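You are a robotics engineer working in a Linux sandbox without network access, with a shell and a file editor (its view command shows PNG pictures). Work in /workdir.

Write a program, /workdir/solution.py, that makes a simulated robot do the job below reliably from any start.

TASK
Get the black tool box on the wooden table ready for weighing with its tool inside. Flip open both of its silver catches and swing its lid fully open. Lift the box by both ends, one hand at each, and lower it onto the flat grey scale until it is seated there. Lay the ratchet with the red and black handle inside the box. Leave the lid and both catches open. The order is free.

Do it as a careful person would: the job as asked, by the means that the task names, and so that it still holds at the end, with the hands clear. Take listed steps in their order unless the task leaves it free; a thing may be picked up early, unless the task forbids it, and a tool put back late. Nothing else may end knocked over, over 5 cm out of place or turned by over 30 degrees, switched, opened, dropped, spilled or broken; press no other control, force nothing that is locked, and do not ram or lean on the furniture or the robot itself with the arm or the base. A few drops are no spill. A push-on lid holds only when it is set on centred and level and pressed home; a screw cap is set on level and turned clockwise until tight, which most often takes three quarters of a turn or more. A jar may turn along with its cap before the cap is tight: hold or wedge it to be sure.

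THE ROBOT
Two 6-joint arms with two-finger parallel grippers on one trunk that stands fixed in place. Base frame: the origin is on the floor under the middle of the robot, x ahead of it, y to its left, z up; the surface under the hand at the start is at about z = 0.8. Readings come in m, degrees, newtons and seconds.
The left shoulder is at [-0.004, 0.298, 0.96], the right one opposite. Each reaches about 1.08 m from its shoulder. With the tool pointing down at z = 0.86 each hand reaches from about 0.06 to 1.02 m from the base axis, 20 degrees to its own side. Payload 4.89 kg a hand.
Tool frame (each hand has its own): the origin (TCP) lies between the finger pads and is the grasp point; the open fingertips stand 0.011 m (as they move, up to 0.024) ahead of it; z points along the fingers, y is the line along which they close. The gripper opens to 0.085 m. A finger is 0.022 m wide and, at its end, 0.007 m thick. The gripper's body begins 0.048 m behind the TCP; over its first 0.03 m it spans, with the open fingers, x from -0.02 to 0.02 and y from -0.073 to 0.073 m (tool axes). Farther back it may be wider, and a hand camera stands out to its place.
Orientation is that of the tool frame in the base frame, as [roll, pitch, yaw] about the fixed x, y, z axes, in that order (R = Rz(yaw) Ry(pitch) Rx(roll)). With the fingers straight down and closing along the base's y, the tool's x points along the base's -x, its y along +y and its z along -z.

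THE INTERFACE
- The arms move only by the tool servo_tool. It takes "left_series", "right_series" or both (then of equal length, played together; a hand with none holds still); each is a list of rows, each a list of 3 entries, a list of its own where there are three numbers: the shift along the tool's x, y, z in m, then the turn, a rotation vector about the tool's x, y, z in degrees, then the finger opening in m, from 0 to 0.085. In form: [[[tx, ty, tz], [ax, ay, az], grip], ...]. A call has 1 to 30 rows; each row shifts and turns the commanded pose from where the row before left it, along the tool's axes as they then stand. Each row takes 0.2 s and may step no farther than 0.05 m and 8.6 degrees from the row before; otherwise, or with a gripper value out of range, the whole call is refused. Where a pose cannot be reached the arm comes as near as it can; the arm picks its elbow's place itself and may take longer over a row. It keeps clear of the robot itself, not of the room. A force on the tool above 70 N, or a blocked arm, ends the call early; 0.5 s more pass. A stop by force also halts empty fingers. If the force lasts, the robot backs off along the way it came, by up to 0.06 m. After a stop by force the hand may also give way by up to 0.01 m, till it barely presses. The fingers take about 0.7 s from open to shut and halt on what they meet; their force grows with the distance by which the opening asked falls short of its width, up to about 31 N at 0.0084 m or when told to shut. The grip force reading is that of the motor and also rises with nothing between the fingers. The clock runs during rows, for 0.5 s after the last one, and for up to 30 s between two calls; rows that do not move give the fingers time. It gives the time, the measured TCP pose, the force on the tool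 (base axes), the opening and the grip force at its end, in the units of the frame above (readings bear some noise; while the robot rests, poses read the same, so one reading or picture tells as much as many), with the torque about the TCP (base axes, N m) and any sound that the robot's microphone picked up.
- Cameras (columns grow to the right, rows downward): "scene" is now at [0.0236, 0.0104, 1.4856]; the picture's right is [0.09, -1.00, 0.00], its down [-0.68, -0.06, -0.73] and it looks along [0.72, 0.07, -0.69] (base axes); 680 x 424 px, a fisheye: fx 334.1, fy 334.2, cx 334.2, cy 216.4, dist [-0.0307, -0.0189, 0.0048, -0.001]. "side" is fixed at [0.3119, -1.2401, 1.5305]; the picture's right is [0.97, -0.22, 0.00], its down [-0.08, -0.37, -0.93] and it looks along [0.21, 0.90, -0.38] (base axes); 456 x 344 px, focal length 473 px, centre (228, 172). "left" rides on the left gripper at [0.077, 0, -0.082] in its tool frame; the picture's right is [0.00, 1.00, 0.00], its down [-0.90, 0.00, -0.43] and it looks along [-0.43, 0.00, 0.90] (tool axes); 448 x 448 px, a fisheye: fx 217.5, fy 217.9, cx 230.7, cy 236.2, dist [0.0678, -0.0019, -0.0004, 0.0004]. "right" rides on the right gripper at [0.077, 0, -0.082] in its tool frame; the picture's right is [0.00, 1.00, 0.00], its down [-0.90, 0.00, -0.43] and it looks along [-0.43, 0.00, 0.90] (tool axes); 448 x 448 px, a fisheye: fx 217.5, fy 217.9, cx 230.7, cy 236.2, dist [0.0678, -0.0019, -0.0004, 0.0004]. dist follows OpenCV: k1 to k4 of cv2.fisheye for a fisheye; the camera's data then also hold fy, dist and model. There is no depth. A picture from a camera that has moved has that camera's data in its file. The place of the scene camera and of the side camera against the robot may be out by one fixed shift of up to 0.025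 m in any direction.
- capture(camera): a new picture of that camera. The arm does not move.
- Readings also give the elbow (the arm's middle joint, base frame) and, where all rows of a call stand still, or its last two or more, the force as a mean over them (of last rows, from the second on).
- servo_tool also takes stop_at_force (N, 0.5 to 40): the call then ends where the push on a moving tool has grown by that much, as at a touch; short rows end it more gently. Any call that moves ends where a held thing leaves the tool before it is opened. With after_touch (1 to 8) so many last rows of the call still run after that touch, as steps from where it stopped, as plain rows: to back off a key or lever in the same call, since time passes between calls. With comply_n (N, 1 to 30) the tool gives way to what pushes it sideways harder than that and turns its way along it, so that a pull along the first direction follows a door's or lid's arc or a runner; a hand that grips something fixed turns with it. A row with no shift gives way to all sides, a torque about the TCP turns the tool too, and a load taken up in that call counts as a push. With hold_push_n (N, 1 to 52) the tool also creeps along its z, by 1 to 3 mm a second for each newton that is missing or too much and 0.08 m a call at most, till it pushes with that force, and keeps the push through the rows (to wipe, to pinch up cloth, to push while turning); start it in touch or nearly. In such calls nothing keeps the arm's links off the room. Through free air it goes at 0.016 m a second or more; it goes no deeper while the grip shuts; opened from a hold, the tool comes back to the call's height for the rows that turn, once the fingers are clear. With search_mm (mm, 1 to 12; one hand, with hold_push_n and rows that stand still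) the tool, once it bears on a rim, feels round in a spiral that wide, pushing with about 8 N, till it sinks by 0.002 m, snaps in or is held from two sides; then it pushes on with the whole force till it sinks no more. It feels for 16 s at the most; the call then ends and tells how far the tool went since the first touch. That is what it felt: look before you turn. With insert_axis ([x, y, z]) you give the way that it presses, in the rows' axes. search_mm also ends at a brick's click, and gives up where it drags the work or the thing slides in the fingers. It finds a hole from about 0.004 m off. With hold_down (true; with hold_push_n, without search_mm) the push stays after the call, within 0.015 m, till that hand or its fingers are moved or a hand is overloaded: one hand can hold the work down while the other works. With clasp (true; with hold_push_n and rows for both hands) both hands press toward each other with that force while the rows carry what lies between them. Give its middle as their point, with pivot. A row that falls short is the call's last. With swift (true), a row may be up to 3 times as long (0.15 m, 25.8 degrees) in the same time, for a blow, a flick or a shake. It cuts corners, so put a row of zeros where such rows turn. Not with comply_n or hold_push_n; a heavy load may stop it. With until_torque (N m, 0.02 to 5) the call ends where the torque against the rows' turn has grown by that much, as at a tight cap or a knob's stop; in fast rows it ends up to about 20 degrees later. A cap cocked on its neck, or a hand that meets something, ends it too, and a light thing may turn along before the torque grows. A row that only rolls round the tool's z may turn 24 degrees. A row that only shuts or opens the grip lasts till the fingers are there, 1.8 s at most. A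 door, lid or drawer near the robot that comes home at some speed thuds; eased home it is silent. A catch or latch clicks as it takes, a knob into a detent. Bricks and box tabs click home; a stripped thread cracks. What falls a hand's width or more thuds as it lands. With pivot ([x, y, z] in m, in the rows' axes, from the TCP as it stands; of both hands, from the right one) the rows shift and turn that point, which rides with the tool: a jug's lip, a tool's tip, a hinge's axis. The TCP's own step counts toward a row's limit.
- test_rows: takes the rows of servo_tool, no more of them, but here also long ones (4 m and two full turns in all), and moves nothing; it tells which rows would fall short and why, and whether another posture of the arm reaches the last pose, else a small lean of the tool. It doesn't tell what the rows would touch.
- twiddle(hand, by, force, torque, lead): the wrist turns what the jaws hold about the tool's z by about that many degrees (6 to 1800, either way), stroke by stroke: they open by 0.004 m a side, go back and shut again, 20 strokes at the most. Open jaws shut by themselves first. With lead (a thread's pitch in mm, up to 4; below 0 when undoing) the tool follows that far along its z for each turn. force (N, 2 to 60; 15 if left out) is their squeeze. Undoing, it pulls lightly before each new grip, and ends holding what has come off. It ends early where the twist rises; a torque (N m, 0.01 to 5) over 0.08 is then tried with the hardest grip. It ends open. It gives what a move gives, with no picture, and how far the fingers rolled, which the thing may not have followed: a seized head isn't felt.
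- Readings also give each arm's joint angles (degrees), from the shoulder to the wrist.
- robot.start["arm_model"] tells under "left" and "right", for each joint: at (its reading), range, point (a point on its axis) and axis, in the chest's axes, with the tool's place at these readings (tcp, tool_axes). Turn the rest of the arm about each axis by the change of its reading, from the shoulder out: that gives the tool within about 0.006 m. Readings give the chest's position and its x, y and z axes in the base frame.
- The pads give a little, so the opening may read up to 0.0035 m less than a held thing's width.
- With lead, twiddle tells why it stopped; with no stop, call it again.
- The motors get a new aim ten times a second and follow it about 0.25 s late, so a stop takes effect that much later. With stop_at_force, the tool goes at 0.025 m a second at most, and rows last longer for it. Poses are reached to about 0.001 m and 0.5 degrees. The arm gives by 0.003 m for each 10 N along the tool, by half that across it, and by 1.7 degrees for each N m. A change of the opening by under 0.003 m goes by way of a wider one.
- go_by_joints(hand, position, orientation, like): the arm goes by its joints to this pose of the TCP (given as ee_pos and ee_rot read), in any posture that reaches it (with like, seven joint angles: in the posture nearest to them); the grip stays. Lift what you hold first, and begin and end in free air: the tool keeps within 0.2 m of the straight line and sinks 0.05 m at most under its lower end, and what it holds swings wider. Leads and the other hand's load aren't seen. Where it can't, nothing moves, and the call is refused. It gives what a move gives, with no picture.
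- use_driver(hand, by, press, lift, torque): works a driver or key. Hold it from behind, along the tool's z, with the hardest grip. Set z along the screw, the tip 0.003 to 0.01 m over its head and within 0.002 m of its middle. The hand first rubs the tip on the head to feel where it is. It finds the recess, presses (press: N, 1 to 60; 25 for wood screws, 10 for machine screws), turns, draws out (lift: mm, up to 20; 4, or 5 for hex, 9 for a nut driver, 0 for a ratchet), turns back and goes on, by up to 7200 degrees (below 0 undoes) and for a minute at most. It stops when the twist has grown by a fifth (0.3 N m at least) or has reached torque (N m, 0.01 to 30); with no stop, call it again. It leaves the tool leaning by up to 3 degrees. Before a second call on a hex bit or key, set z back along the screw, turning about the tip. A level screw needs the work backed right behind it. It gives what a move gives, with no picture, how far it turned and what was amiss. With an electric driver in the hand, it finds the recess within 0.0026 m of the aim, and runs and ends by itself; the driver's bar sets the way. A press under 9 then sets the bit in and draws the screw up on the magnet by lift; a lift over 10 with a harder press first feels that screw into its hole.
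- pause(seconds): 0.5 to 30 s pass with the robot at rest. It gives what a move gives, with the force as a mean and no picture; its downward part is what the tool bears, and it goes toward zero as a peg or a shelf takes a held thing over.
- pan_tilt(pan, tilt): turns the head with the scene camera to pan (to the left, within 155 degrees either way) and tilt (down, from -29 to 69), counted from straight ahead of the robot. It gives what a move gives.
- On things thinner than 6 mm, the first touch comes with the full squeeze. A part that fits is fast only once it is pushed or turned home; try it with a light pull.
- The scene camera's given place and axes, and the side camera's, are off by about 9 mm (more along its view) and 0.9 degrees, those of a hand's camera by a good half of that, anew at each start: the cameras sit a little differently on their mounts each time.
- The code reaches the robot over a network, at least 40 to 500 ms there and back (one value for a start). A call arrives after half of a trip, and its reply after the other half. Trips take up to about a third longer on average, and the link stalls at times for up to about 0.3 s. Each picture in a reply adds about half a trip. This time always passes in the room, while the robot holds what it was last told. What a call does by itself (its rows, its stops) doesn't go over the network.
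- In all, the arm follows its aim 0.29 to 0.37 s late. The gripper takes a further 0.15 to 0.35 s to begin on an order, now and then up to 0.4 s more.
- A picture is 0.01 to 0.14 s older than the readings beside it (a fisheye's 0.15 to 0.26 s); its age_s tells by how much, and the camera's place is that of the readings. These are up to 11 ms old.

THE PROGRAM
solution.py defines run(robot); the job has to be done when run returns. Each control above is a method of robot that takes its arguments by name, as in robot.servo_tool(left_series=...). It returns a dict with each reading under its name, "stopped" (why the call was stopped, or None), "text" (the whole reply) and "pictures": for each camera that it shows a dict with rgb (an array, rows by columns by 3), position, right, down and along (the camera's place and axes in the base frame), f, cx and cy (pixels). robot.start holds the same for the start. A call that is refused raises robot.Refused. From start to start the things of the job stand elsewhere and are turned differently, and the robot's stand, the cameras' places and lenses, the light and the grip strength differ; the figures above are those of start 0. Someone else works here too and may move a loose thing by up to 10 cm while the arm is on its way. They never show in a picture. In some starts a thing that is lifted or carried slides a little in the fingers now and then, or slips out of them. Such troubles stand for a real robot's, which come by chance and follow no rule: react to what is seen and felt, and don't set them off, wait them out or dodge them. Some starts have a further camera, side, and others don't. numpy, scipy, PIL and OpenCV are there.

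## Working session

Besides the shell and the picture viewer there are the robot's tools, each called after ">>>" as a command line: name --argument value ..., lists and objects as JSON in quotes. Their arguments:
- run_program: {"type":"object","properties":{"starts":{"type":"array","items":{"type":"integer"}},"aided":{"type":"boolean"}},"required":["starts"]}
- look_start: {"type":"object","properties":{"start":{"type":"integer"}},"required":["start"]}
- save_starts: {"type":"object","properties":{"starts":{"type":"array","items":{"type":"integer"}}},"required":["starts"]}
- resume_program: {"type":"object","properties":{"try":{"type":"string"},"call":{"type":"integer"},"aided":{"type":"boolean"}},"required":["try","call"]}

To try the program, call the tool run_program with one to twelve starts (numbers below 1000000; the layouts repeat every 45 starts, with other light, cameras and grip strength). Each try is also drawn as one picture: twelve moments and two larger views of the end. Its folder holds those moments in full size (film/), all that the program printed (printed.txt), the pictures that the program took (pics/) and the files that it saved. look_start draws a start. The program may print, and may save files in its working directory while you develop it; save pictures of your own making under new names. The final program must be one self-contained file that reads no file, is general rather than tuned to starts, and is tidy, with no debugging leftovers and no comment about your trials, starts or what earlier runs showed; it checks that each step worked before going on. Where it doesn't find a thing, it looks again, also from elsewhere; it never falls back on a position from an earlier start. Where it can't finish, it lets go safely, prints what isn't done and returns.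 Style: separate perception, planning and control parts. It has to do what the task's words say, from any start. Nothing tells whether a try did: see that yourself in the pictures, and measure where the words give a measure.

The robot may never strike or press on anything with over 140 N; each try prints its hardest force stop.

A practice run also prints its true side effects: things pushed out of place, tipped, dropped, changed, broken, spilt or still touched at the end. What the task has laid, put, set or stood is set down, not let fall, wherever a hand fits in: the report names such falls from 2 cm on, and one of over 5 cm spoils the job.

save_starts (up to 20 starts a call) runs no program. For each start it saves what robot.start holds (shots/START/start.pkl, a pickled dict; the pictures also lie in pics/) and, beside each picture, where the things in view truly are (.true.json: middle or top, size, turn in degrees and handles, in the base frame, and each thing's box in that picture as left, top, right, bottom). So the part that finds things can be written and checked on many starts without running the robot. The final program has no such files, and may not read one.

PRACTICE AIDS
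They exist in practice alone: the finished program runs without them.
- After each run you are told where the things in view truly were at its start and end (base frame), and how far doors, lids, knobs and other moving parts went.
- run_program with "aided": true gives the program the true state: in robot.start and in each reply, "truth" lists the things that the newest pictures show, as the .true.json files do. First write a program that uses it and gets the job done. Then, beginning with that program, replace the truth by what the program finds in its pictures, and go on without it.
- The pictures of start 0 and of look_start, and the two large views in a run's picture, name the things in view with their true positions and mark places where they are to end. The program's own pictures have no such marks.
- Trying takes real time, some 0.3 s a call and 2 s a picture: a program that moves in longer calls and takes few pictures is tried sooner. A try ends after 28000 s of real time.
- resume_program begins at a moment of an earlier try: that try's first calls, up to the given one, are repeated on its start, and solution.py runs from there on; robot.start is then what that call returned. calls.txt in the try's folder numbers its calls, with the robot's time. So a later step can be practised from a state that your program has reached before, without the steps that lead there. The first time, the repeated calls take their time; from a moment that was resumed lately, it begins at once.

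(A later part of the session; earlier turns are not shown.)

View /workdir/pics/a.png

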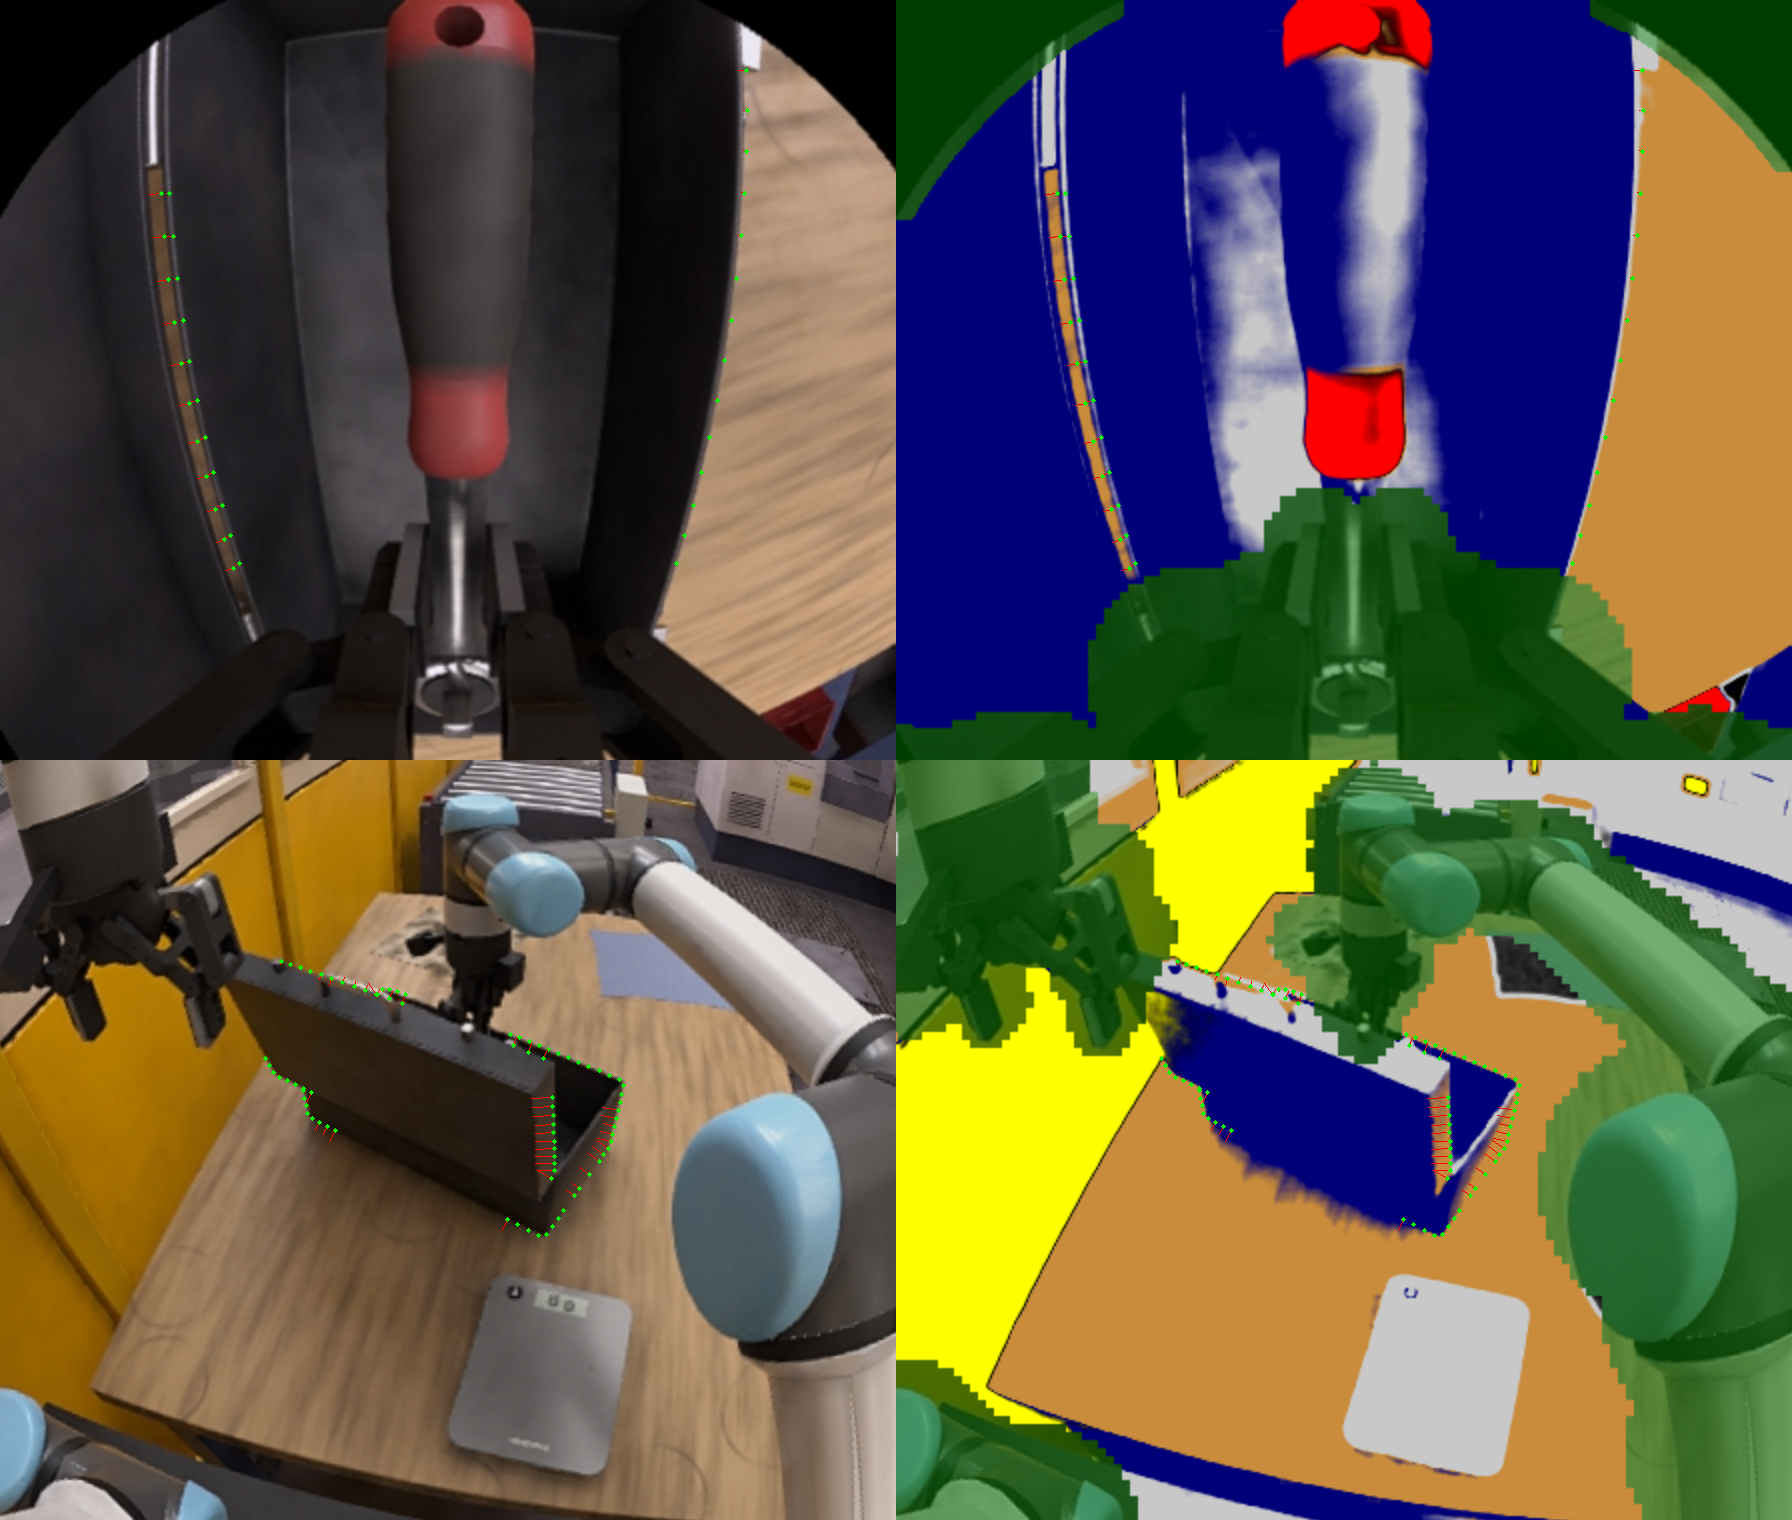

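```bash
cd /workdir && ls && wc -l src/* && cat build.sh && ls runs | tail -30
```

```text
build.sh
cam.py
dev.py
e1.py
exp_slide.py
explib.py
g1.py
g2.py
g3.py
g4.py
g5.py
lib.py
mont.py
o1.txt
o2.txt
pics
runs
shots
solution.py
src
start0
t1.py
t10.py
t11.py
t12.py
t2.py
t3.py
t4.py
t5.py
t6.py
t7.py
t8.py
t9.py
t_kin.py
tables.pkl
tr.py
   413 src/p0_common.py
   578 src/p1_perception.py
   628 src/p2_planning.py
   258 src/p3_control.py
   303 src/p4_job.py
  2180 total
#!/bin/bash
cd /workdir; cat src/p*.py > solution.py; for f in "$@"; do cat $f >> solution.py; done; python3 -c "import ast;ast.parse(open('solution.py').read())" && wc -l solution.py
013_start37
013_start41
013_start44
013_start5
013_start8
014_start5
015_start60
015_start61
015_start62
015_start63
015_start64
015_start65
015_start66
015_start67
015_start68
015_start69
015_start70
015_start71
016_start72
016_start73
016_start74
016_start75
016_start76
016_start77
016_start78
016_start79
016_start80
016_start81
016_start82
016_start83
```

```bash
cd /workdir && cat src/p0_common.py
```

```text
"""Open a tool box, lay a ratchet in it and set it on a scale with both hands.

The file has five parts: shapes and geometry, perception, planning, control
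and the job itself. Poses are 4 x 4 matrices in the base frame, lengths are
metres and angles are degrees unless a name or a comment says otherwise.
"""
import functools
import itertools
from dataclasses import dataclass, replace

import cv2
import numpy as np
from scipy.spatial.transform import Rotation

# =============================================================================
# Shapes and geometry
# =============================================================================

HANDS = ("left", "right")
X, Y, Z = np.eye(3)

TABLE_Z = 0.8
TABLE_HALF = (0.65, 0.45)       # the fence runs along the table's +y edge
FENCE_GAP = 0.133               # from that edge to the fence's panels
POST_GAP = 0.110                # and to its posts
POSTS = (-0.45, 0.38)           # where these stand along the edge

# Box frame: origin under the middle of its floor, catches toward -x.
BOX_HALF = (0.1, 0.2)
BOX_RIM = 0.12
BOX_TOP = 0.163
BOX_WALL = 0.004
BOX_WEIGHT = 22.0
HINGE = np.array([0.102, 0.0, 0.121])
LID_OPEN = 105.0
LID_BAR = np.array([-0.128, 0.0, 0.141])
OPEN_BALANCE = 0.043            # x of the open box's centre of mass

# Scale frame: origin on the table under its middle.
SCALE_HALF = (0.085, 0.11)
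SCALE_TOP = 0.018
TARE = np.array([0.055, -0.086, SCALE_TOP])
TARE_RADIUS = 0.010

# Ratchet frame: origin on the table under its middle, head toward +x.
RATCHET_HALF = (0.1, 0.017)
RATCHET_TOP = 0.032
RATCHET_GRIP = 0.035            # x of the place where it balances
RATCHET_WEIGHT = 2.3

FULL_OPENING = 0.085
ROW_LENGTH = 0.045
ROW_TURN = 8.0


class Setback(Exception):
    """A step did not work out; the job looks again and goes on from there."""


class Stuck(Setback):
    """The lid is still held by a catch."""


def unit(v):
    v = np.asarray(v, float)
    return v / np.linalg.norm(v, axis=-1, keepdims=True)


def pose(place=(0.0, 0.0, 0.0), turn=np.eye(3)):
    """Poses from places (..., 3) and rotations (..., 3, 3)."""
    place, turn = np.asarray(place, float), np.asarray(turn, float)
    out = np.zeros(np.broadcast_shapes(place.shape[:-1], turn.shape[:-2]) + (4, 4))
    out[..., :3, :3], out[..., :3, 3], out[..., 3, 3] = turn, place, 1.0
    return out


def about(axis, angle):
    """Rotations by one or many angles about an axis."""
    angle = np.radians(np.asarray(angle, float))
    turns = Rotation.from_rotvec(angle.reshape(-1, 1) * unit(axis)).as_matrix()
    return turns.reshape(angle.shape + (3, 3))


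def aimed(z_axis, x_hint):
    """Rotations with the given z axis and their x axis nearest to the hint."""
    z_axis, x_hint = np.broadcast_arrays(unit(z_axis), np.asarray(x_hint, float))
    y_axis = unit(np.cross(z_axis, x_hint))
    return np.stack([np.cross(y_axis, z_axis), y_axis, z_axis], -1)


def flat_pose(x, y, yaw, z=TABLE_Z):
    return pose(np.stack(np.broadcast_arrays(x, y, z), -1), about(Z, yaw))


def yaw_of(frame):
    return np.degrees(np.arctan2(frame[..., 1, 0], frame[..., 0, 0]))


def wrapped(angle):
    return (angle + 180.0) % 360.0 - 180.0


def inverse(frame):
    back = np.swapaxes(frame[..., :3, :3], -1, -2)
    return pose(-(back @ frame[..., :3, 3:])[..., 0], back)


def apply(frame, points):
    """Points (..., n, 3) or one point (3,), taken out of frames (..., 4, 4)."""
    points = np.asarray(points, float)
    if points.ndim == 1:
        return frame[..., :3, :3] @ points + frame[..., :3, 3]
    return points @ np.swapaxes(frame[..., :3, :3], -1, -2) + frame[..., None, :3, 3]


def shifted(frame, by):
    """The frame moved by a vector given in the axes of its parent."""
    return pose(frame[..., :3, 3] + by, frame[..., :3, :3])


def raised(tool, height):
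    """The tool moved straight up or down to this height."""
    return shifted(tool, (height - tool[..., 2:3, 3]) * Z)


def backed(tool, by):
    """The tool drawn back along its fingers."""
    return shifted(tool, -by * tool[..., :3, 2])


def apart(a, b):
    """Distance and angle between two poses."""
    turn = Rotation.from_matrix(a[:3, :3].T @ b[:3, :3]).magnitude()
    return np.linalg.norm(a[:3, 3] - b[:3, 3]), np.degrees(turn)


def between(a, b, shares):
    """Poses on the straight way from a to b."""
    shares = np.asarray(shares, float)[:, None]
    turn = Rotation.from_matrix(a[:3, :3].T @ b[:3, :3]).as_rotvec()
    return pose(a[:3, 3] + shares * (b[:3, 3] - a[:3, 3]),
                a[:3, :3] @ Rotation.from_rotvec(shares * turn).as_matrix())


def steps_between(a, b, length, angle):
    distance, turn = apart(a, b)
    return max(1, int(np.ceil(max(distance / length, turn / angle))))


def filled(waypoints, length=0.025, angle=8.0):
    """The waypoints with poses added so that no step is longer than given."""
    out = [waypoints[0][None]]
    for a, b in zip(waypoints, waypoints[1:]):
        count = steps_between(a, b, length, angle)
        out.append(between(a, b, np.arange(1, count + 1) / count))
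    return np.concatenate(out)


def swung(angle):
    """What turns the shut lid to this angle, in the box frame."""
    turn = about(Y, angle)
    return pose(HINGE - turn @ HINGE, turn)


def lattice(xs, ys, z=0.0):
    return np.stack(np.broadcast_arrays(*np.meshgrid(xs, ys), z), -1).reshape(-1, 3)


def patch(half, count):
    """Points that cover a level rectangle."""
    return lattice(np.linspace(-half[0], half[0], count[0]), np.linspace(-half[1], half[1], count[1]))


def border(half, count):
    """Points along the sides of a level rectangle."""
    points = patch(half, count)
    return points[(np.abs(points[:, :2]) > np.asarray(half) - 1e-9).any(1)]


@dataclass
class Block:
    """A cuboid: the pose of its middle and its half sizes."""
    frame: np.ndarray
    half: np.ndarray

    @classmethod
    def spanning(cls, xs, ys, zs):
        ends = np.array([xs, ys, zs], float)
        return cls(pose(ends.mean(1)), np.abs(ends[:, 1] - ends[:, 0]) / 2)

    def placed(self, frame):
        return Block(frame @ self.frame, self.half)

    def distance(self, points):
        """Signed distance of points from the surface."""
        over = np.abs(apply(inverse(self.frame), points)) - self.half
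        x, y, z = over[..., 0], over[..., 1], over[..., 2]
        outside = np.sqrt(np.maximum(x, 0) ** 2 + np.maximum(y, 0) ** 2 + np.maximum(z, 0) ** 2)
        return outside + np.minimum(np.maximum(np.maximum(x, y), z), 0)

    def hides(self, eye, points, inset=0.002):
        """Whether the block lies between the eye and each point."""
        into = inverse(self.frame)
        start = apply(into, eye)
        way = apply(into, points) - start + 1e-9
        half = np.maximum(self.half - inset, 1e-4)
        low, high = (-half - start) / way, (half - start) / way
        enter, leave = np.minimum(low, high).max(-1), np.maximum(low, high).min(-1)
        return (enter < leave) & (enter < 1) & (leave > 0)

    def surface_points(self, spacing=0.04):
        axes = [np.linspace(-h, h, max(2, int(np.ceil(2 * h / spacing)) + 1)) for h in self.half]
        grid = np.stack(np.meshgrid(*axes), -1).reshape(-1, 3)
        return apply(self.frame, grid[(np.abs(grid) > self.half - 1e-9).any(1)])


def slab(half, zs):
    return Block.spanning((-half[0], half[0]), (-half[1], half[1]), zs)


BODY = slab(BOX_HALF, (0.0, BOX_RIM))
LID = slab(BOX_HALF, (BOX_RIM, BOX_TOP))
SHUT_BOX = slab(BOX_HALF, (0.0, BOX_TOP))
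LID_HANDLE = Block.spanning((-0.134, -0.1), (-0.05, 0.05), (0.135, 0.147))
SCALE = slab(SCALE_HALF, (0.0, SCALE_TOP))
RATCHET = slab(RATCHET_HALF, (0.0, RATCHET_TOP))


def catch_block(side, is_open):
    ys, zs = ((0.11, 0.184), (0.07, 0.113)) if is_open else ((0.108, 0.139), (0.08, 0.153))
    return Block.spanning((-0.133, -0.1), side * np.array(ys), zs)


def wall_blocks():
    """The floor and the four walls of the box's body, by name."""
    (dx, dy), zs = BOX_HALF, (0.0, BOX_RIM)
    return {
        "floor": slab(BOX_HALF, (0.0, BOX_WALL)),
        "front": Block.spanning((-dx, BOX_WALL - dx), (-dy, dy), zs),
        "back": Block.spanning((dx - BOX_WALL, dx), (-dy, dy), zs),
        "end+1": Block.spanning((-dx, dx), (dy - BOX_WALL, dy), zs),
        "end-1": Block.spanning((-dx, dx), (-dy, BOX_WALL - dy), zs),
    }


def stays_off(boxes, block, frame, room):
    """For poses of the box, whether its footprint keeps this far from a thing on the table."""
    points = apply(inverse(boxes) @ frame, patch(block.half, (9, 9)))
    return slab(BOX_HALF, (-1.0, 1.0)).distance(points).min(-1) > room


@dataclass
class World:
    """What is known of the things: their poses and how far the job has come."""
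    table: np.ndarray = None
    box: np.ndarray = None
    scale: np.ndarray = None
    ratchet: np.ndarray = None
    open_catches: frozenset = frozenset()
    lid: float = 0.0
    ratchet_inside: bool = False
    on_scale: bool = False
    bare: object = None         # tells for points whether the table is bare there

    def opened(self):
        return replace(self, lid=LID_OPEN, open_catches=frozenset((1, -1)))

    def box_blocks(self, without=()):
        """The parts of the box by which things may bump, in the box frame."""
        parts = wall_blocks() if self.lid else {"body": BODY}
        parts["lid"] = LID.placed(swung(self.lid))
        parts["handle"] = LID_HANDLE.placed(swung(self.lid))
        for side in (1, -1):
            parts[f"catch{side:+d}"] = catch_block(side, side in self.open_catches)
        return [block for name, block in parts.items() if name not in without]

    def fence_blocks(self):
        if self.table is None:
            return []
        edge, zs = TABLE_HALF[1], (-0.8, 2.0)
        blocks = [Block.spanning((-3, 3), (edge + FENCE_GAP, 2), zs)]
        blocks += [Block.spanning((x - 0.05, x + 0.05), (edge + POST_GAP, 2), zs) for x in POSTS]
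        return [block.placed(self.table) for block in blocks]

    def loose_blocks(self, without=()):
        """The scale and the ratchet, in the base frame."""
        things = (("scale", SCALE, self.scale), ("ratchet", RATCHET, self.ratchet))
        return [block.placed(frame) for name, block, frame in things
                if frame is not None and name not in without]


def fingertip(opening):
    """How far the fingertips stand ahead of the TCP at this opening."""
    return np.sqrt(0.057 ** 2 - (opening / 2 - 0.006) ** 2) - 0.0328


def hand_spheres(opening):
    """Spheres (x, y, z, radius, room wanted) that fill a hand; its camera comes last."""
    half, tip = opening / 2, fingertip(opening)
    finger = [(x, half + 0.0035, tip - back, 0.004, 0.001)
              for x in (-0.007, 0.007) for back in (0.004, 0.019, 0.034)]
    finger += [(0.0, half + 0.012, tip - 0.038, 0.011, 0.002)]
    finger += [(x, half + 0.009, tip - 0.047, 0.008, 0.002) for x in (-0.012, 0.012)]
    finger += [(x, half + 0.023, tip - 0.054, 0.011, 0.003) for x in (-0.009, 0.009)]
    finger += [(0.0, 0.053 + 0.16 * half, -0.064 - 0.5 * half, 0.015, 0.004),
               (0.0, 0.018, -0.075, 0.023, 0.004)]
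    spheres = finger + [(x, -y, z, radius, room) for x, y, z, radius, room in finger]
    spheres += [(0.0, 0.0, z, 0.041, 0.006) for z in (-0.115, -0.15, -0.195)]
    spheres += [(-0.038, 0.0, -0.093, 0.016, 0.002)]
    spheres += [(0.05, 0.0, -0.11, 0.02, 0.006), (0.082, 0.0, -0.093, 0.028, 0.006)]
    return np.array(spheres)


class Arm:
    """Closed-form kinematics of one arm (elbow up, wrist unflipped) and its bulk."""

    LINK_RADII = np.array([0.06] * 3 + [0.052] * 4 + [0.062] * 3 + [0.044] * 6 + [0.045] * 6)
    LINK_ROOM = 0.01

    def __init__(self, hand, reading):
        model = reading["arm_model"][hand]
        points, axes = np.array(model["point"]), np.array(model["axis"])
        normal = unit(axes[1])

        def across(a, b):
            return np.linalg.norm(np.cross(b - a, normal))

        self.hand = hand
        self.side = 1 if hand == "left" else -1
        self.shoulder = points[0] + reading["chest position"]
        self.upper = across(points[1], points[3])
        self.fore = across(points[3], points[4])
        self.offset = abs((points[5] - points[0]) @ normal)
        self.wrist = (points[6] - points[5]) @ axes[5] * self.side
        self.tool = np.linalg.norm(model["tcp"] - points[5] - self.side * self.wrist * axes[5])
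        self.limits = np.array(model["range"])[[0, 1, 3, 4, 5, 6]]
        self.limits[4] = (20.0, 160.0)

    def _plane(self, heading):
        zero = np.zeros_like(heading)
        return (np.stack([np.cos(heading), np.sin(heading), zero], -1),
                np.stack([-np.sin(heading), np.cos(heading), zero], -1))

    def joints(self, tool):
        """Joint angles for tool poses, and the slack (m) left to reach and joint ends."""
        fingers = tool[..., :3, 2]
        centre = tool[..., :3, 3] - self.tool * fingers - self.shoulder
        radius = np.hypot(centre[..., 0], centre[..., 1])
        heading = np.arctan2(centre[..., 1], centre[..., 0])
        heading = heading + self.side * np.arcsin(np.minimum(self.offset / (radius + 1e-9), 1))
        ahead, normal = self._plane(heading)
        bend = np.arccos(np.clip(-self.side * (fingers * normal).sum(-1), -1, 1))
        pitch = np.arctan2(-(fingers * ahead).sum(-1), -fingers[..., 2])
        out = (centre * ahead).sum(-1) - self.wrist * np.cos(pitch)
        up = centre[..., 2] + self.wrist * np.sin(pitch)
        span = np.hypot(out, up)
        elbow = np.arccos(np.clip((span ** 2 - self.upper ** 2 - self.fore ** 2)
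                                  / (2 * self.upper * self.fore), -1, 1))
        lean = np.arctan2(out, up) - np.arctan2(self.fore * np.sin(elbow),
                                                self.upper + self.fore * np.cos(elbow))
        axis = np.cos(pitch)[..., None] * ahead - np.sin(pitch)[..., None] * Z
        roll = np.arctan2(-self.side * (axis * tool[..., :3, 1]).sum(-1),
                          -(axis * tool[..., :3, 0]).sum(-1))
        angles = np.degrees(np.stack(
            [-self.side * heading, lean, elbow, lean + elbow - pitch, bend, roll], -1))
        to_ends = np.minimum(angles - self.limits[:, 0], self.limits[:, 1] - angles).min(-1)
        slack = np.minimum(self.upper + self.fore - 0.008 - span, 0.003 * (to_ends - 5))
        return angles, np.minimum(slack, radius - self.offset - 0.04)

    def _skeleton(self, angles):
        q = np.radians(angles)
        ahead, normal = self._plane(-self.side * q[..., 0])
        q = q[..., None]
        lean, reach = q[..., 1, :], q[..., 1, :] + q[..., 2, :]
        pitch = reach - q[..., 3, :]
        elbow = self.shoulder + self.upper * (np.sin(lean) * ahead + np.cos(lean) * Z)
        wrist = elbow + self.fore * (np.sin(reach) * ahead + np.cos(reach) * Z)
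        axis = np.cos(pitch) * ahead - np.sin(pitch) * Z
        inward = -self.side * normal
        fingers = (-np.sin(q[..., 4, :]) * (np.sin(pitch) * ahead + np.cos(pitch) * Z)
                   + np.cos(q[..., 4, :]) * inward)
        return elbow, wrist, inward, axis, fingers

    def tool_pose(self, angles):
        _, wrist, inward, axis, fingers = self._skeleton(angles)
        roll = np.radians(angles[..., 5:6])
        x_axis = -np.cos(roll) * axis + self.side * np.sin(roll) * np.cross(fingers, axis)
        place = wrist + self.offset * inward + self.wrist * axis + self.tool * fingers
        return pose(place, aimed(fingers, x_axis))

    def spheres(self, tool, opening, angles=None):
        """Centres (..., n, 3), radii and wanted room of spheres that fill the arm."""
        if angles is None:
            angles = self.joints(tool)[0]
        elbow, wrist, inward, axis, fingers = self._skeleton(angles)
        root = self.shoulder + 0 * elbow
        corner = wrist + self.offset * inward
        links = [root - 0.1 * Z, root, root + 0.15 * inward]
        links += [root + 0.138 * inward + s * (elbow - root) for s in (0.2, 0.4, 0.6, 0.8)]
        links += [elbow + s * inward for s in (0.15, 0.08, 0.01)]
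        links += [elbow + 0.007 * inward + s * (wrist - elbow) for s in (0.2, 0.38, 0.55, 0.7, 0.85, 1.07)]
        links += [wrist - 0.018 * inward, wrist + 0.055 * inward, corner - 0.015 * axis,
                  corner + 0.05 * axis, corner + self.wrist * axis - 0.02 * fingers,
                  corner + self.wrist * axis + 0.02 * fingers]
        hand = hand_spheres(opening)
        centres = np.concatenate([np.stack(links, -2), apply(tool, hand[:, :3])], -2)
        room = np.concatenate([np.full(len(links), self.LINK_ROOM), hand[:, 4]])
        return centres, np.concatenate([self.LINK_RADII, hand[:, 3]]), room


def tool_of(reading, hand):
    turn = Rotation.from_euler("xyz", reading[hand + "_ee_rot"], degrees=True)
    return pose(reading[hand + "_ee_pos"], turn.as_matrix())
```

```bash
cd /workdir && sed -n 1,330p src/p1_perception.py
```

```text
# =============================================================================
# Perception
# =============================================================================

CAMERAS = ("scene", "left", "right")
WOOD, GREY, DARK, RED, YELLOW, BRIGHTNESS = range(6)
USUAL_WOOD = (0.2, 0.3, 5.0)


def ramp(value, low, high):
    """0 at low and 1 at high, which may lie either way round."""
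    return np.clip((value - low) / (high - low), 0.0, 1.0)


def colour_features(rgb):
    """Redness, yellowness and brightness, all as logarithms."""
    red, green, blue = np.moveaxis(np.log(np.asarray(rgb, np.float32) + 8), -1, 0)
    return red - green, green - blue, (red + green + blue) / 3


class View:
    """One fisheye picture, with the robot masked out and its colours classed."""

    def __init__(self, camera, picture, bulk, usual_wood=USUAL_WOOD):
        axes = np.column_stack([picture["right"], picture["down"], picture["along"]])
        self.camera = camera
        self.stated = pose(picture["position"], Rotation.from_matrix(axes).as_matrix())
        self.eye = self.stated
        self.focal = np.array([picture["f"], picture.get("fy", picture["f"])])
        self.centre = np.array([picture["cx"], picture["cy"]])
        self.distortion = np.asarray(picture["dist"], float)
        self.rgb = np.asarray(picture["rgb"], np.float32)
        self.open = self._open_pixels(*bulk)
        features = colour_features(cv2.GaussianBlur(self.rgb, (0, 0), 0.7))
        self.wood = self._wood_colour(features, usual_wood)
        self.classes = self._classes(features)

    def _bent(self, angle):
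        return angle * (1 + angle ** 2 * np.polyval(self.distortion[::-1], angle ** 2))

    def pixels(self, points, eye=None):
        local = apply(inverse(self.eye if eye is None else eye), points)
        across = np.hypot(local[..., 0], local[..., 1]) + 1e-12
        angle = np.arctan2(across, local[..., 2])
        radius = np.where(angle < 1.4, self._bent(angle), 10.0)
        return self.centre + self.focal * local[..., :2] * (radius / across)[..., None]

    def rays(self, pixels):
        flat = (pixels - self.centre) / self.focal
        radius = np.linalg.norm(flat, axis=-1, keepdims=True) + 1e-12
        angles = np.linspace(0.0, 1.4, 200)
        angle = np.interp(radius, self._bent(angles), angles)
        return np.concatenate([np.sin(angle) * flat / radius, np.cos(angle)], -1) @ self.eye[:3, :3].T

    def _coarse_rays(self):
        rows, columns = self.rgb.shape[:2]
        return self.rays(np.stack(np.meshgrid(np.arange(1.5, columns, 4), np.arange(1.5, rows, 4)), -1))

    def _open_pixels(self, centres, radii):
        """1 where the picture shows the room, 0 on the robot and outside the lens."""
        ways = centres - self.eye[:3, 3]
        distances = np.linalg.norm(ways, axis=1)
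        apart_enough = distances > radii + 0.025
        cones = np.arcsin((radii[apart_enough] + 0.009) / distances[apart_enough]) + 0.02
        covered = (self._coarse_rays() @ unit(ways[apart_enough]).T > np.cos(cones)).any(-1)
        if self.camera in HANDS:
            covered[int(self.centre[1] + 0.6 * self.focal[1]) // 4:] = True
        covered = cv2.resize(covered.astype(np.uint8), self.rgb.shape[1::-1], interpolation=cv2.INTER_NEAREST)
        unlit = (cv2.blur(self.rgb, (5, 5)).max(-1) < 4).astype(np.uint8)
        regions = cv2.connectedComponents(unlit)[1]
        corners = regions[[0, 0, -1, -1], [0, -1, 0, -1]]
        outside = cv2.dilate(np.isin(regions, corners[corners > 0]).astype(np.uint8), np.ones((15, 15)))
        return ((covered | outside) == 0).astype(np.float32)

    def _wood_colour(self, features, usual):
        """The most common of the colours that may be the table's."""
        redness, yellowness, brightness = features
        likely = ((self.open > 0) & (np.abs(redness - 0.21) < 0.2)
                  & (np.abs(yellowness - 0.32) < 0.2) & (brightness > 4.2))
        samples = np.stack([redness[likely], yellowness[likely], brightness[likely]], -1)
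        counts, *bins = np.histogram2d(samples[:, 0], samples[:, 1], 20, [(0.01, 0.41), (0.12, 0.52)])
        peak = np.unravel_index(cv2.blur(counts, (3, 3)).argmax(), counts.shape)
        near = np.abs(samples[:, :2] - [bins[0][peak[0]], bins[1][peak[1]]] - 0.01).max(1) < 0.06
        return np.median(samples[near], 0) if near.sum() > 4000 else usual

    def _classes(self, features):
        redness, yellowness, brightness = (own - base for own, base in zip(features, self.wood))
        warmth = redness + yellowness
        lit = ramp(brightness, -0.95, -0.65)
        neutral = ramp(warmth, -0.14, -0.26) * ramp(warmth, -0.72, -0.6)
        red = ramp(redness, 0.2, 0.45) * ramp(yellowness, 0.15, 0.0)
        wood = ramp(warmth, -0.26, -0.14) * ramp(redness, 0.25, 0.15) * ramp(yellowness, 0.35, 0.2)
        return np.stack([wood * lit, neutral * lit, (1 - lit) * (1 - red) * ramp(yellowness, 0.6, 0.3),
                         red, ramp(yellowness, 0.4, 0.8), brightness], -1).astype(np.float32)

    @staticmethod
    def sample(image, pixels):
        """Values of an image between its pixels; 0 outside it."""
        flat = pixels.reshape(-1, 2).astype(np.float32)
        padded = np.pad(flat, ((0, -len(flat) % 1024 + 1024), (0, 0))).reshape(-1, 1024, 2)
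        values = cv2.remap(image, padded, None, cv2.INTER_LINEAR)
        return values.reshape(-1, *image.shape[2:])[:len(flat)].reshape(pixels.shape[:-1] + image.shape[2:])

    def sees(self, points, blocks=()):
        seen = self.sample(self.open, self.pixels(points)) > 0.99
        for block in blocks:
            seen &= ~block.hides(self.eye[:3, 3], points)
        return seen

    def classes_at(self, points):
        return self.sample(self.classes, self.pixels(points))


class Chart:
    """The colour classes of some views, drawn onto a square of one level plane."""

    def __init__(self, views, middle, z, reach, cell, blocks=()):
        ticks = np.arange(-reach, reach + cell / 2, cell)
        self.corner, self.cell, self.size = np.asarray(middle[:2]) - reach, cell, len(ticks)
        self.points = lattice(middle[0] + ticks, middle[1] + ticks, z)
        total, weights = 0.0, 1e-9
        for view in views:
            distance = np.linalg.norm(self.points - view.eye[:3, 3], axis=1)
            weight = view.sees(self.points, blocks) * (view.focal[0] / distance) ** 2
            total, weights = total + weight[:, None] * view.classes_at(self.points), weights + weight
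        self.classes = (total / weights[:, None]).astype(np.float32)
        self.seen = weights > 1e-6

    def cells(self, points):
        index = np.clip(np.rint((points[..., :2] - self.corner) / self.cell).astype(int), 0, self.size - 1)
        return index[..., 1] * self.size + index[..., 0]

    def filtered(self, values, operation, width):
        """One value a cell, put through a morphological filter with a disc of this width."""
        disc = cv2.getStructuringElement(cv2.MORPH_ELLIPSE, (int(width / self.cell) | 1,) * 2)
        return cv2.morphologyEx(values.reshape(self.size, -1).astype(np.float32), operation, disc).ravel()

    def mean(self, values, frames, points):
        """The mean of one value a cell under points that ride with each frame."""
        return values[self.cells(apply(frames, points))].mean(-1)


def best_fits(rate, places, yaws, step, count=1):
    """The best rated (rating, x, y, yaw) on a grid, each refined and apart from the others."""
    grid = np.array([(x, y, yaw) for x, y in places[:, :2] for yaw in yaws], float)
    ratings = np.concatenate([rate(flat_pose(*part.T)) for part in np.array_split(grid, len(grid) // 4000 + 1)])
    steps = np.array([step, step, yaws[1] - yaws[0]])
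    around = np.array(list(itertools.product((0, -0.5, 0.5, -1, 1), repeat=3)))
    found = []
    for _ in range(count):
        best = grid[ratings.argmax()]
        ratings[(np.abs(grid - best) < 2.5 * steps).all(1)] = -np.inf
        for shrink in (1, 0.5, 0.25, 0.12):
            trials = best + around * steps * shrink
            rated = rate(flat_pose(*trials.T))
            best = trials[rated > rated.max() - 1e-4].mean(0)
        found.append((rated.max(), *best))
    return sorted(found, reverse=True)


def find_table(views):
    """The rectangle that holds the most wood, turned so that the fence is at its +y."""
    chart = Chart(views, (0.7, 0.0), TABLE_Z, 1.8, 0.015)
    wood = chart.classes[:, WOOD] - 0.3 * chart.seen
    inside, outside = patch(np.subtract(TABLE_HALF, 0.02), (14, 10)), border(np.add(TABLE_HALF, 0.04), (14, 10))
    places = lattice(np.arange(0.3, 1.3, 0.05), np.arange(-1.2, 1.21, 0.05))
    rating, x, y, yaw = best_fits(lambda at: chart.mean(wood, at, inside) - 0.5 * chart.mean(wood, at, outside),
                                  places, np.arange(0, 180, 10), 0.05)[0]
    if rating < 0.15:
        return None
    frames = flat_pose(x, y, [yaw, yaw + 180])
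    beyond = patch((TABLE_HALF[0], 0.05), (14, 3)) + (TABLE_HALF[1] + 0.1) * Y
    return frames[chart.mean(chart.classes[:, YELLOW], frames, beyond).argmax()]


def on_table(table, points, inset=0.0):
    return (np.abs(apply(inverse(table), points)[..., :2]) < np.subtract(TABLE_HALF, inset)).all(-1)


def table_places(table, inset, step):
    return apply(table, lattice(*[np.arange(inset - half, half - inset, step) for half in TABLE_HALF]))


def box_guesses(views, table, height):
    """Poses at which a block of the box's size would hide the most of the table."""
    layers = []
    for z in (0.0, height / 2, height):
        chart = Chart(views[:1], table[:3, 3], TABLE_Z + z, 0.8, 0.01)
        evidence = 0.0
        for view in views:
            eye, classes = view.eye[:3, 3], view.classes_at(chart.points)
            behind = eye + (chart.points - eye) * (eye[2] - TABLE_Z) / (eye[2] - TABLE_Z - z)
            boxlike = (classes[:, DARK] + (z == height) * classes[:, GREY]) * on_table(table, behind)
            evidence = evidence + view.sees(chart.points) * (boxlike - 2 * classes[:, [WOOD, YELLOW]].sum(1))
        layers.append(evidence)
    evidence, inside = np.mean(layers, 0), patch(np.subtract(BOX_HALF, 0.005), (7, 13))
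    fits = best_fits(lambda at: chart.mean(evidence, at, inside),
                     table_places(table, 0.09, 0.025), np.arange(0, 180, 10), 0.025, count=3)
    return [flat_pose(*fit[1:]) for fit in fits]


def handle_evidence(views, box):
    """Above 0 where the lid's bar shows as a thin line at the front, below 0 where it is missing."""
    points = apply(box, LID_BAR + np.linspace(-0.03, 0.03, 13)[:, None] * Y)
    contrasts = []
    for view in views:
        seen = view.sees(points, [SHUT_BOX.placed(box)])
        if seen.mean() > 0.6:
            across = unit(np.cross(box[:3, 1], points[6] - view.eye[:3, 3]))
            strip = points[seen, None] + np.linspace(-0.016, 0.016, 33)[:, None] * across
            profile = np.log(np.median(view.sample(view.rgb, view.pixels(strip)), 0) + 20)
            rises = (profile[7:-7] - profile[:-14]) * (profile[7:-7] - profile[14:])
            contrasts.append(np.sqrt(max(rises.sum(1).max(), 0.0)))
    return np.mean(contrasts) - 0.45 if contrasts else 0.0


def facing_like(frame, other):
    """The frame, or the frame turned half round, whichever heads more like the other."""
    return frame if frame[:3, 0] @ other[:3, 0] > 0 else frame @ pose(turn=about(Z, 180))


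def find_scale(views, table, hiding, near=None):
    """The grey rectangle, turned so that its dark button lies where it belongs.

    Given an earlier pose, the scale is taken to have stayed there as far as it is hidden.
    """
    middle, reach, cell = (table[:3, 3], 0.85, 0.005) if near is None else (near[:3, 3], 0.3, 0.003)
    chart = Chart(views, middle, TABLE_Z + 0.8 * SCALE_TOP, reach, cell, hiding)
    grey = chart.classes[:, GREY] * on_table(table, chart.points) - chart.classes[:, WOOD]
    credit = 0.0 if near is None else 0.6 * ~chart.seen
    within, without = grey + credit, grey - credit
    inside, rim = patch(np.subtract(SCALE_HALF, 0.015), (6, 8)), border(np.subtract(SCALE_HALF, 0.004), (9, 11))
    outside = border(np.add(SCALE_HALF, 0.006), (9, 11))

    def rate(at):
        rating = (2 * chart.mean(within, at, inside) + chart.mean(within, at, rim) - chart.mean(without, at, outside)) / 4
        if near is None:
            return rating
        return rating - 0.8 * np.linalg.norm(at[:, :3, 3] - middle, axis=1) - 0.1 * np.abs(at[:, :3, 0] @ near[:3, 1])

    places = table_places(table, 0.06, 0.02)
    places = places[np.abs(places - middle)[:, :2].max(1) < reach - 0.14]
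    rating, x, y, yaw = best_fits(rate, places, np.arange(0, 180, 10), 0.02)[0]
    if near is not None:
        return facing_like(flat_pose(x, y, yaw), near) if rating > 0.35 else None
    if rating < 0.6:
        return None
    frames = flat_pose(x, y, [yaw, yaw + 180])
    spot = TARE + patch((0.012, 0.012), (7, 7))
    brightness = chart.classes[chart.cells(apply(frames, spot)), BRIGHTNESS]
    return frames[(np.median(brightness, 1) - np.sort(brightness, 1)[:, :4].mean(1)).argmax()]


def find_ratchet(views, middle, reach, floor, allowed, blocks):
    """The red cap and collar with black between them and a thin metal shaft beyond.

    Gives a rating and the pose. allowed tells for points whether the ratchet may lie there.
    """
    chart = Chart(views, middle, floor + 0.013, reach, 0.002 if reach < 0.4 else 0.003, blocks)
    red, wood, brightness = chart.classes[:, [RED, WOOD, BRIGHTNESS]].T
    red = red * allowed(chart.points)
    gleam = chart.filtered(chart.filtered(brightness, cv2.MORPH_TOPHAT, 0.026) * chart.seen, cv2.MORPH_DILATE, 0.008)
    metal = np.maximum(ramp(gleam, 0.25, 0.7), chart.filtered(wood, cv2.MORPH_BLACKHAT, 0.04)) * chart.seen
    cap, collar = patch((0.006, 0.012), (4, 7)) - 0.090 * X, patch((0.011, 0.010), (6, 6)) - 0.004 * X
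    grip, shaft = (patch((0.027, 0.005), (8, 3)) + x * X for x in (-0.05, 0.042))

    def rate(at):
        ends = np.sqrt(chart.mean(red, at, cap) * chart.mean(red, at, collar))
        return ends * (1 + 0.5 * chart.mean(metal - red, at, shaft)) - 0.4 * chart.mean(red + wood, at, grip)

    reddest = np.argsort(-red)[:600]
    places = np.unique(np.round(chart.points[reddest[red[reddest] > 0.3]] / 0.009), axis=0) * 0.009
    if not len(places):
        return 0.0, None
    rating, x, y, yaw = best_fits(rate, places, np.arange(0, 360, 6), 0.009, count=2)[0]
    found = flat_pose(x, y, yaw, floor)
    # The bounds of the colours lie on top of the handle, above the charted plane.
    eye = min((apply(inverse(found), view.eye[:3, 3]) - grip.mean(0) for view in views), key=np.linalg.norm)
    return rating, found @ pose((0.003 + 0.0085 * np.clip(eye[0] / eye[2], -1.5, 1.5)) * X)


def edge_samples(block, eye, spacing, creases):
    """Points on a block's outline as seen from the eye, and on the edges of its top.

    Gives the points, the edges' directions, ways into the face that is seen
    and whether each point lies on the outline.
    """
    local = apply(inverse(block.frame), eye)
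    rows = []
    for along, (first, second) in enumerate(((2, 1), (2, 0), (0, 1))):
        for signs in itertools.product((1, -1), repeat=2):
            facing = [sign * local[axis] > block.half[axis] for sign, axis in zip(signs, (first, second))]
            outline = facing[0] != facing[1]
            if not (outline or creases and all(facing) and first == 2):
                continue
            normals = [sign * np.eye(3)[axis] for sign, axis in zip(signs, (first, second))]
            inward = -normals[0] - normals[1] if outline else -normals[1]
            length = block.half[along] - spacing / 2
            for place in np.linspace(-length, length, int(2 * length / spacing) + 1 if length > 0 else 0):
                rows.append([*((normals[0] + normals[1]) * block.half + place * np.eye(3)[along]),
                             *np.eye(3)[along], *inward, outline])
    rows, turn = np.reshape(rows, (-1, 10)), block.frame[:3, :3].T
    return apply(block.frame, rows[:, :3]), rows[:, 3:6] @ turn, rows[:, 6:9] @ turn, rows[:, 9] > 0


@dataclass
class Edges:
    """Where one view shows the edges of one thing."""
    view: View
    thing: str
    points: np.ndarray          # in the thing's frame
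    normals: np.ndarray         # in the picture
    pixels: np.ndarray
    spread: np.ndarray          # px
    sought: int                 # how many points could have shown an edge


def find_edges(view, thing, frame, parts, hiding, reach):
    """Looks across each expected edge, up to reach (m) away, for the real one."""
    eye = apply(inverse(frame), view.eye[:3, 3])
    found = [edge_samples(part, eye, 0.04 if thing == "table" else 0.015, part is SHUT_BOX) for part in parts]
    points, along, inward, outline = (np.concatenate(column) for column in zip(*found))
    keep = view.sees(apply(frame, points), hiding)
    if thing == "table":
        keep &= points[:, 2] > -0.001
    points, along, inward, outline = points[keep], along[keep], inward[keep], outline[keep]
    middle, ahead, within = (view.pixels(apply(frame, points + 0.002 * way)) for way in (0, along, inward))
    tangents = unit(ahead - middle)
```

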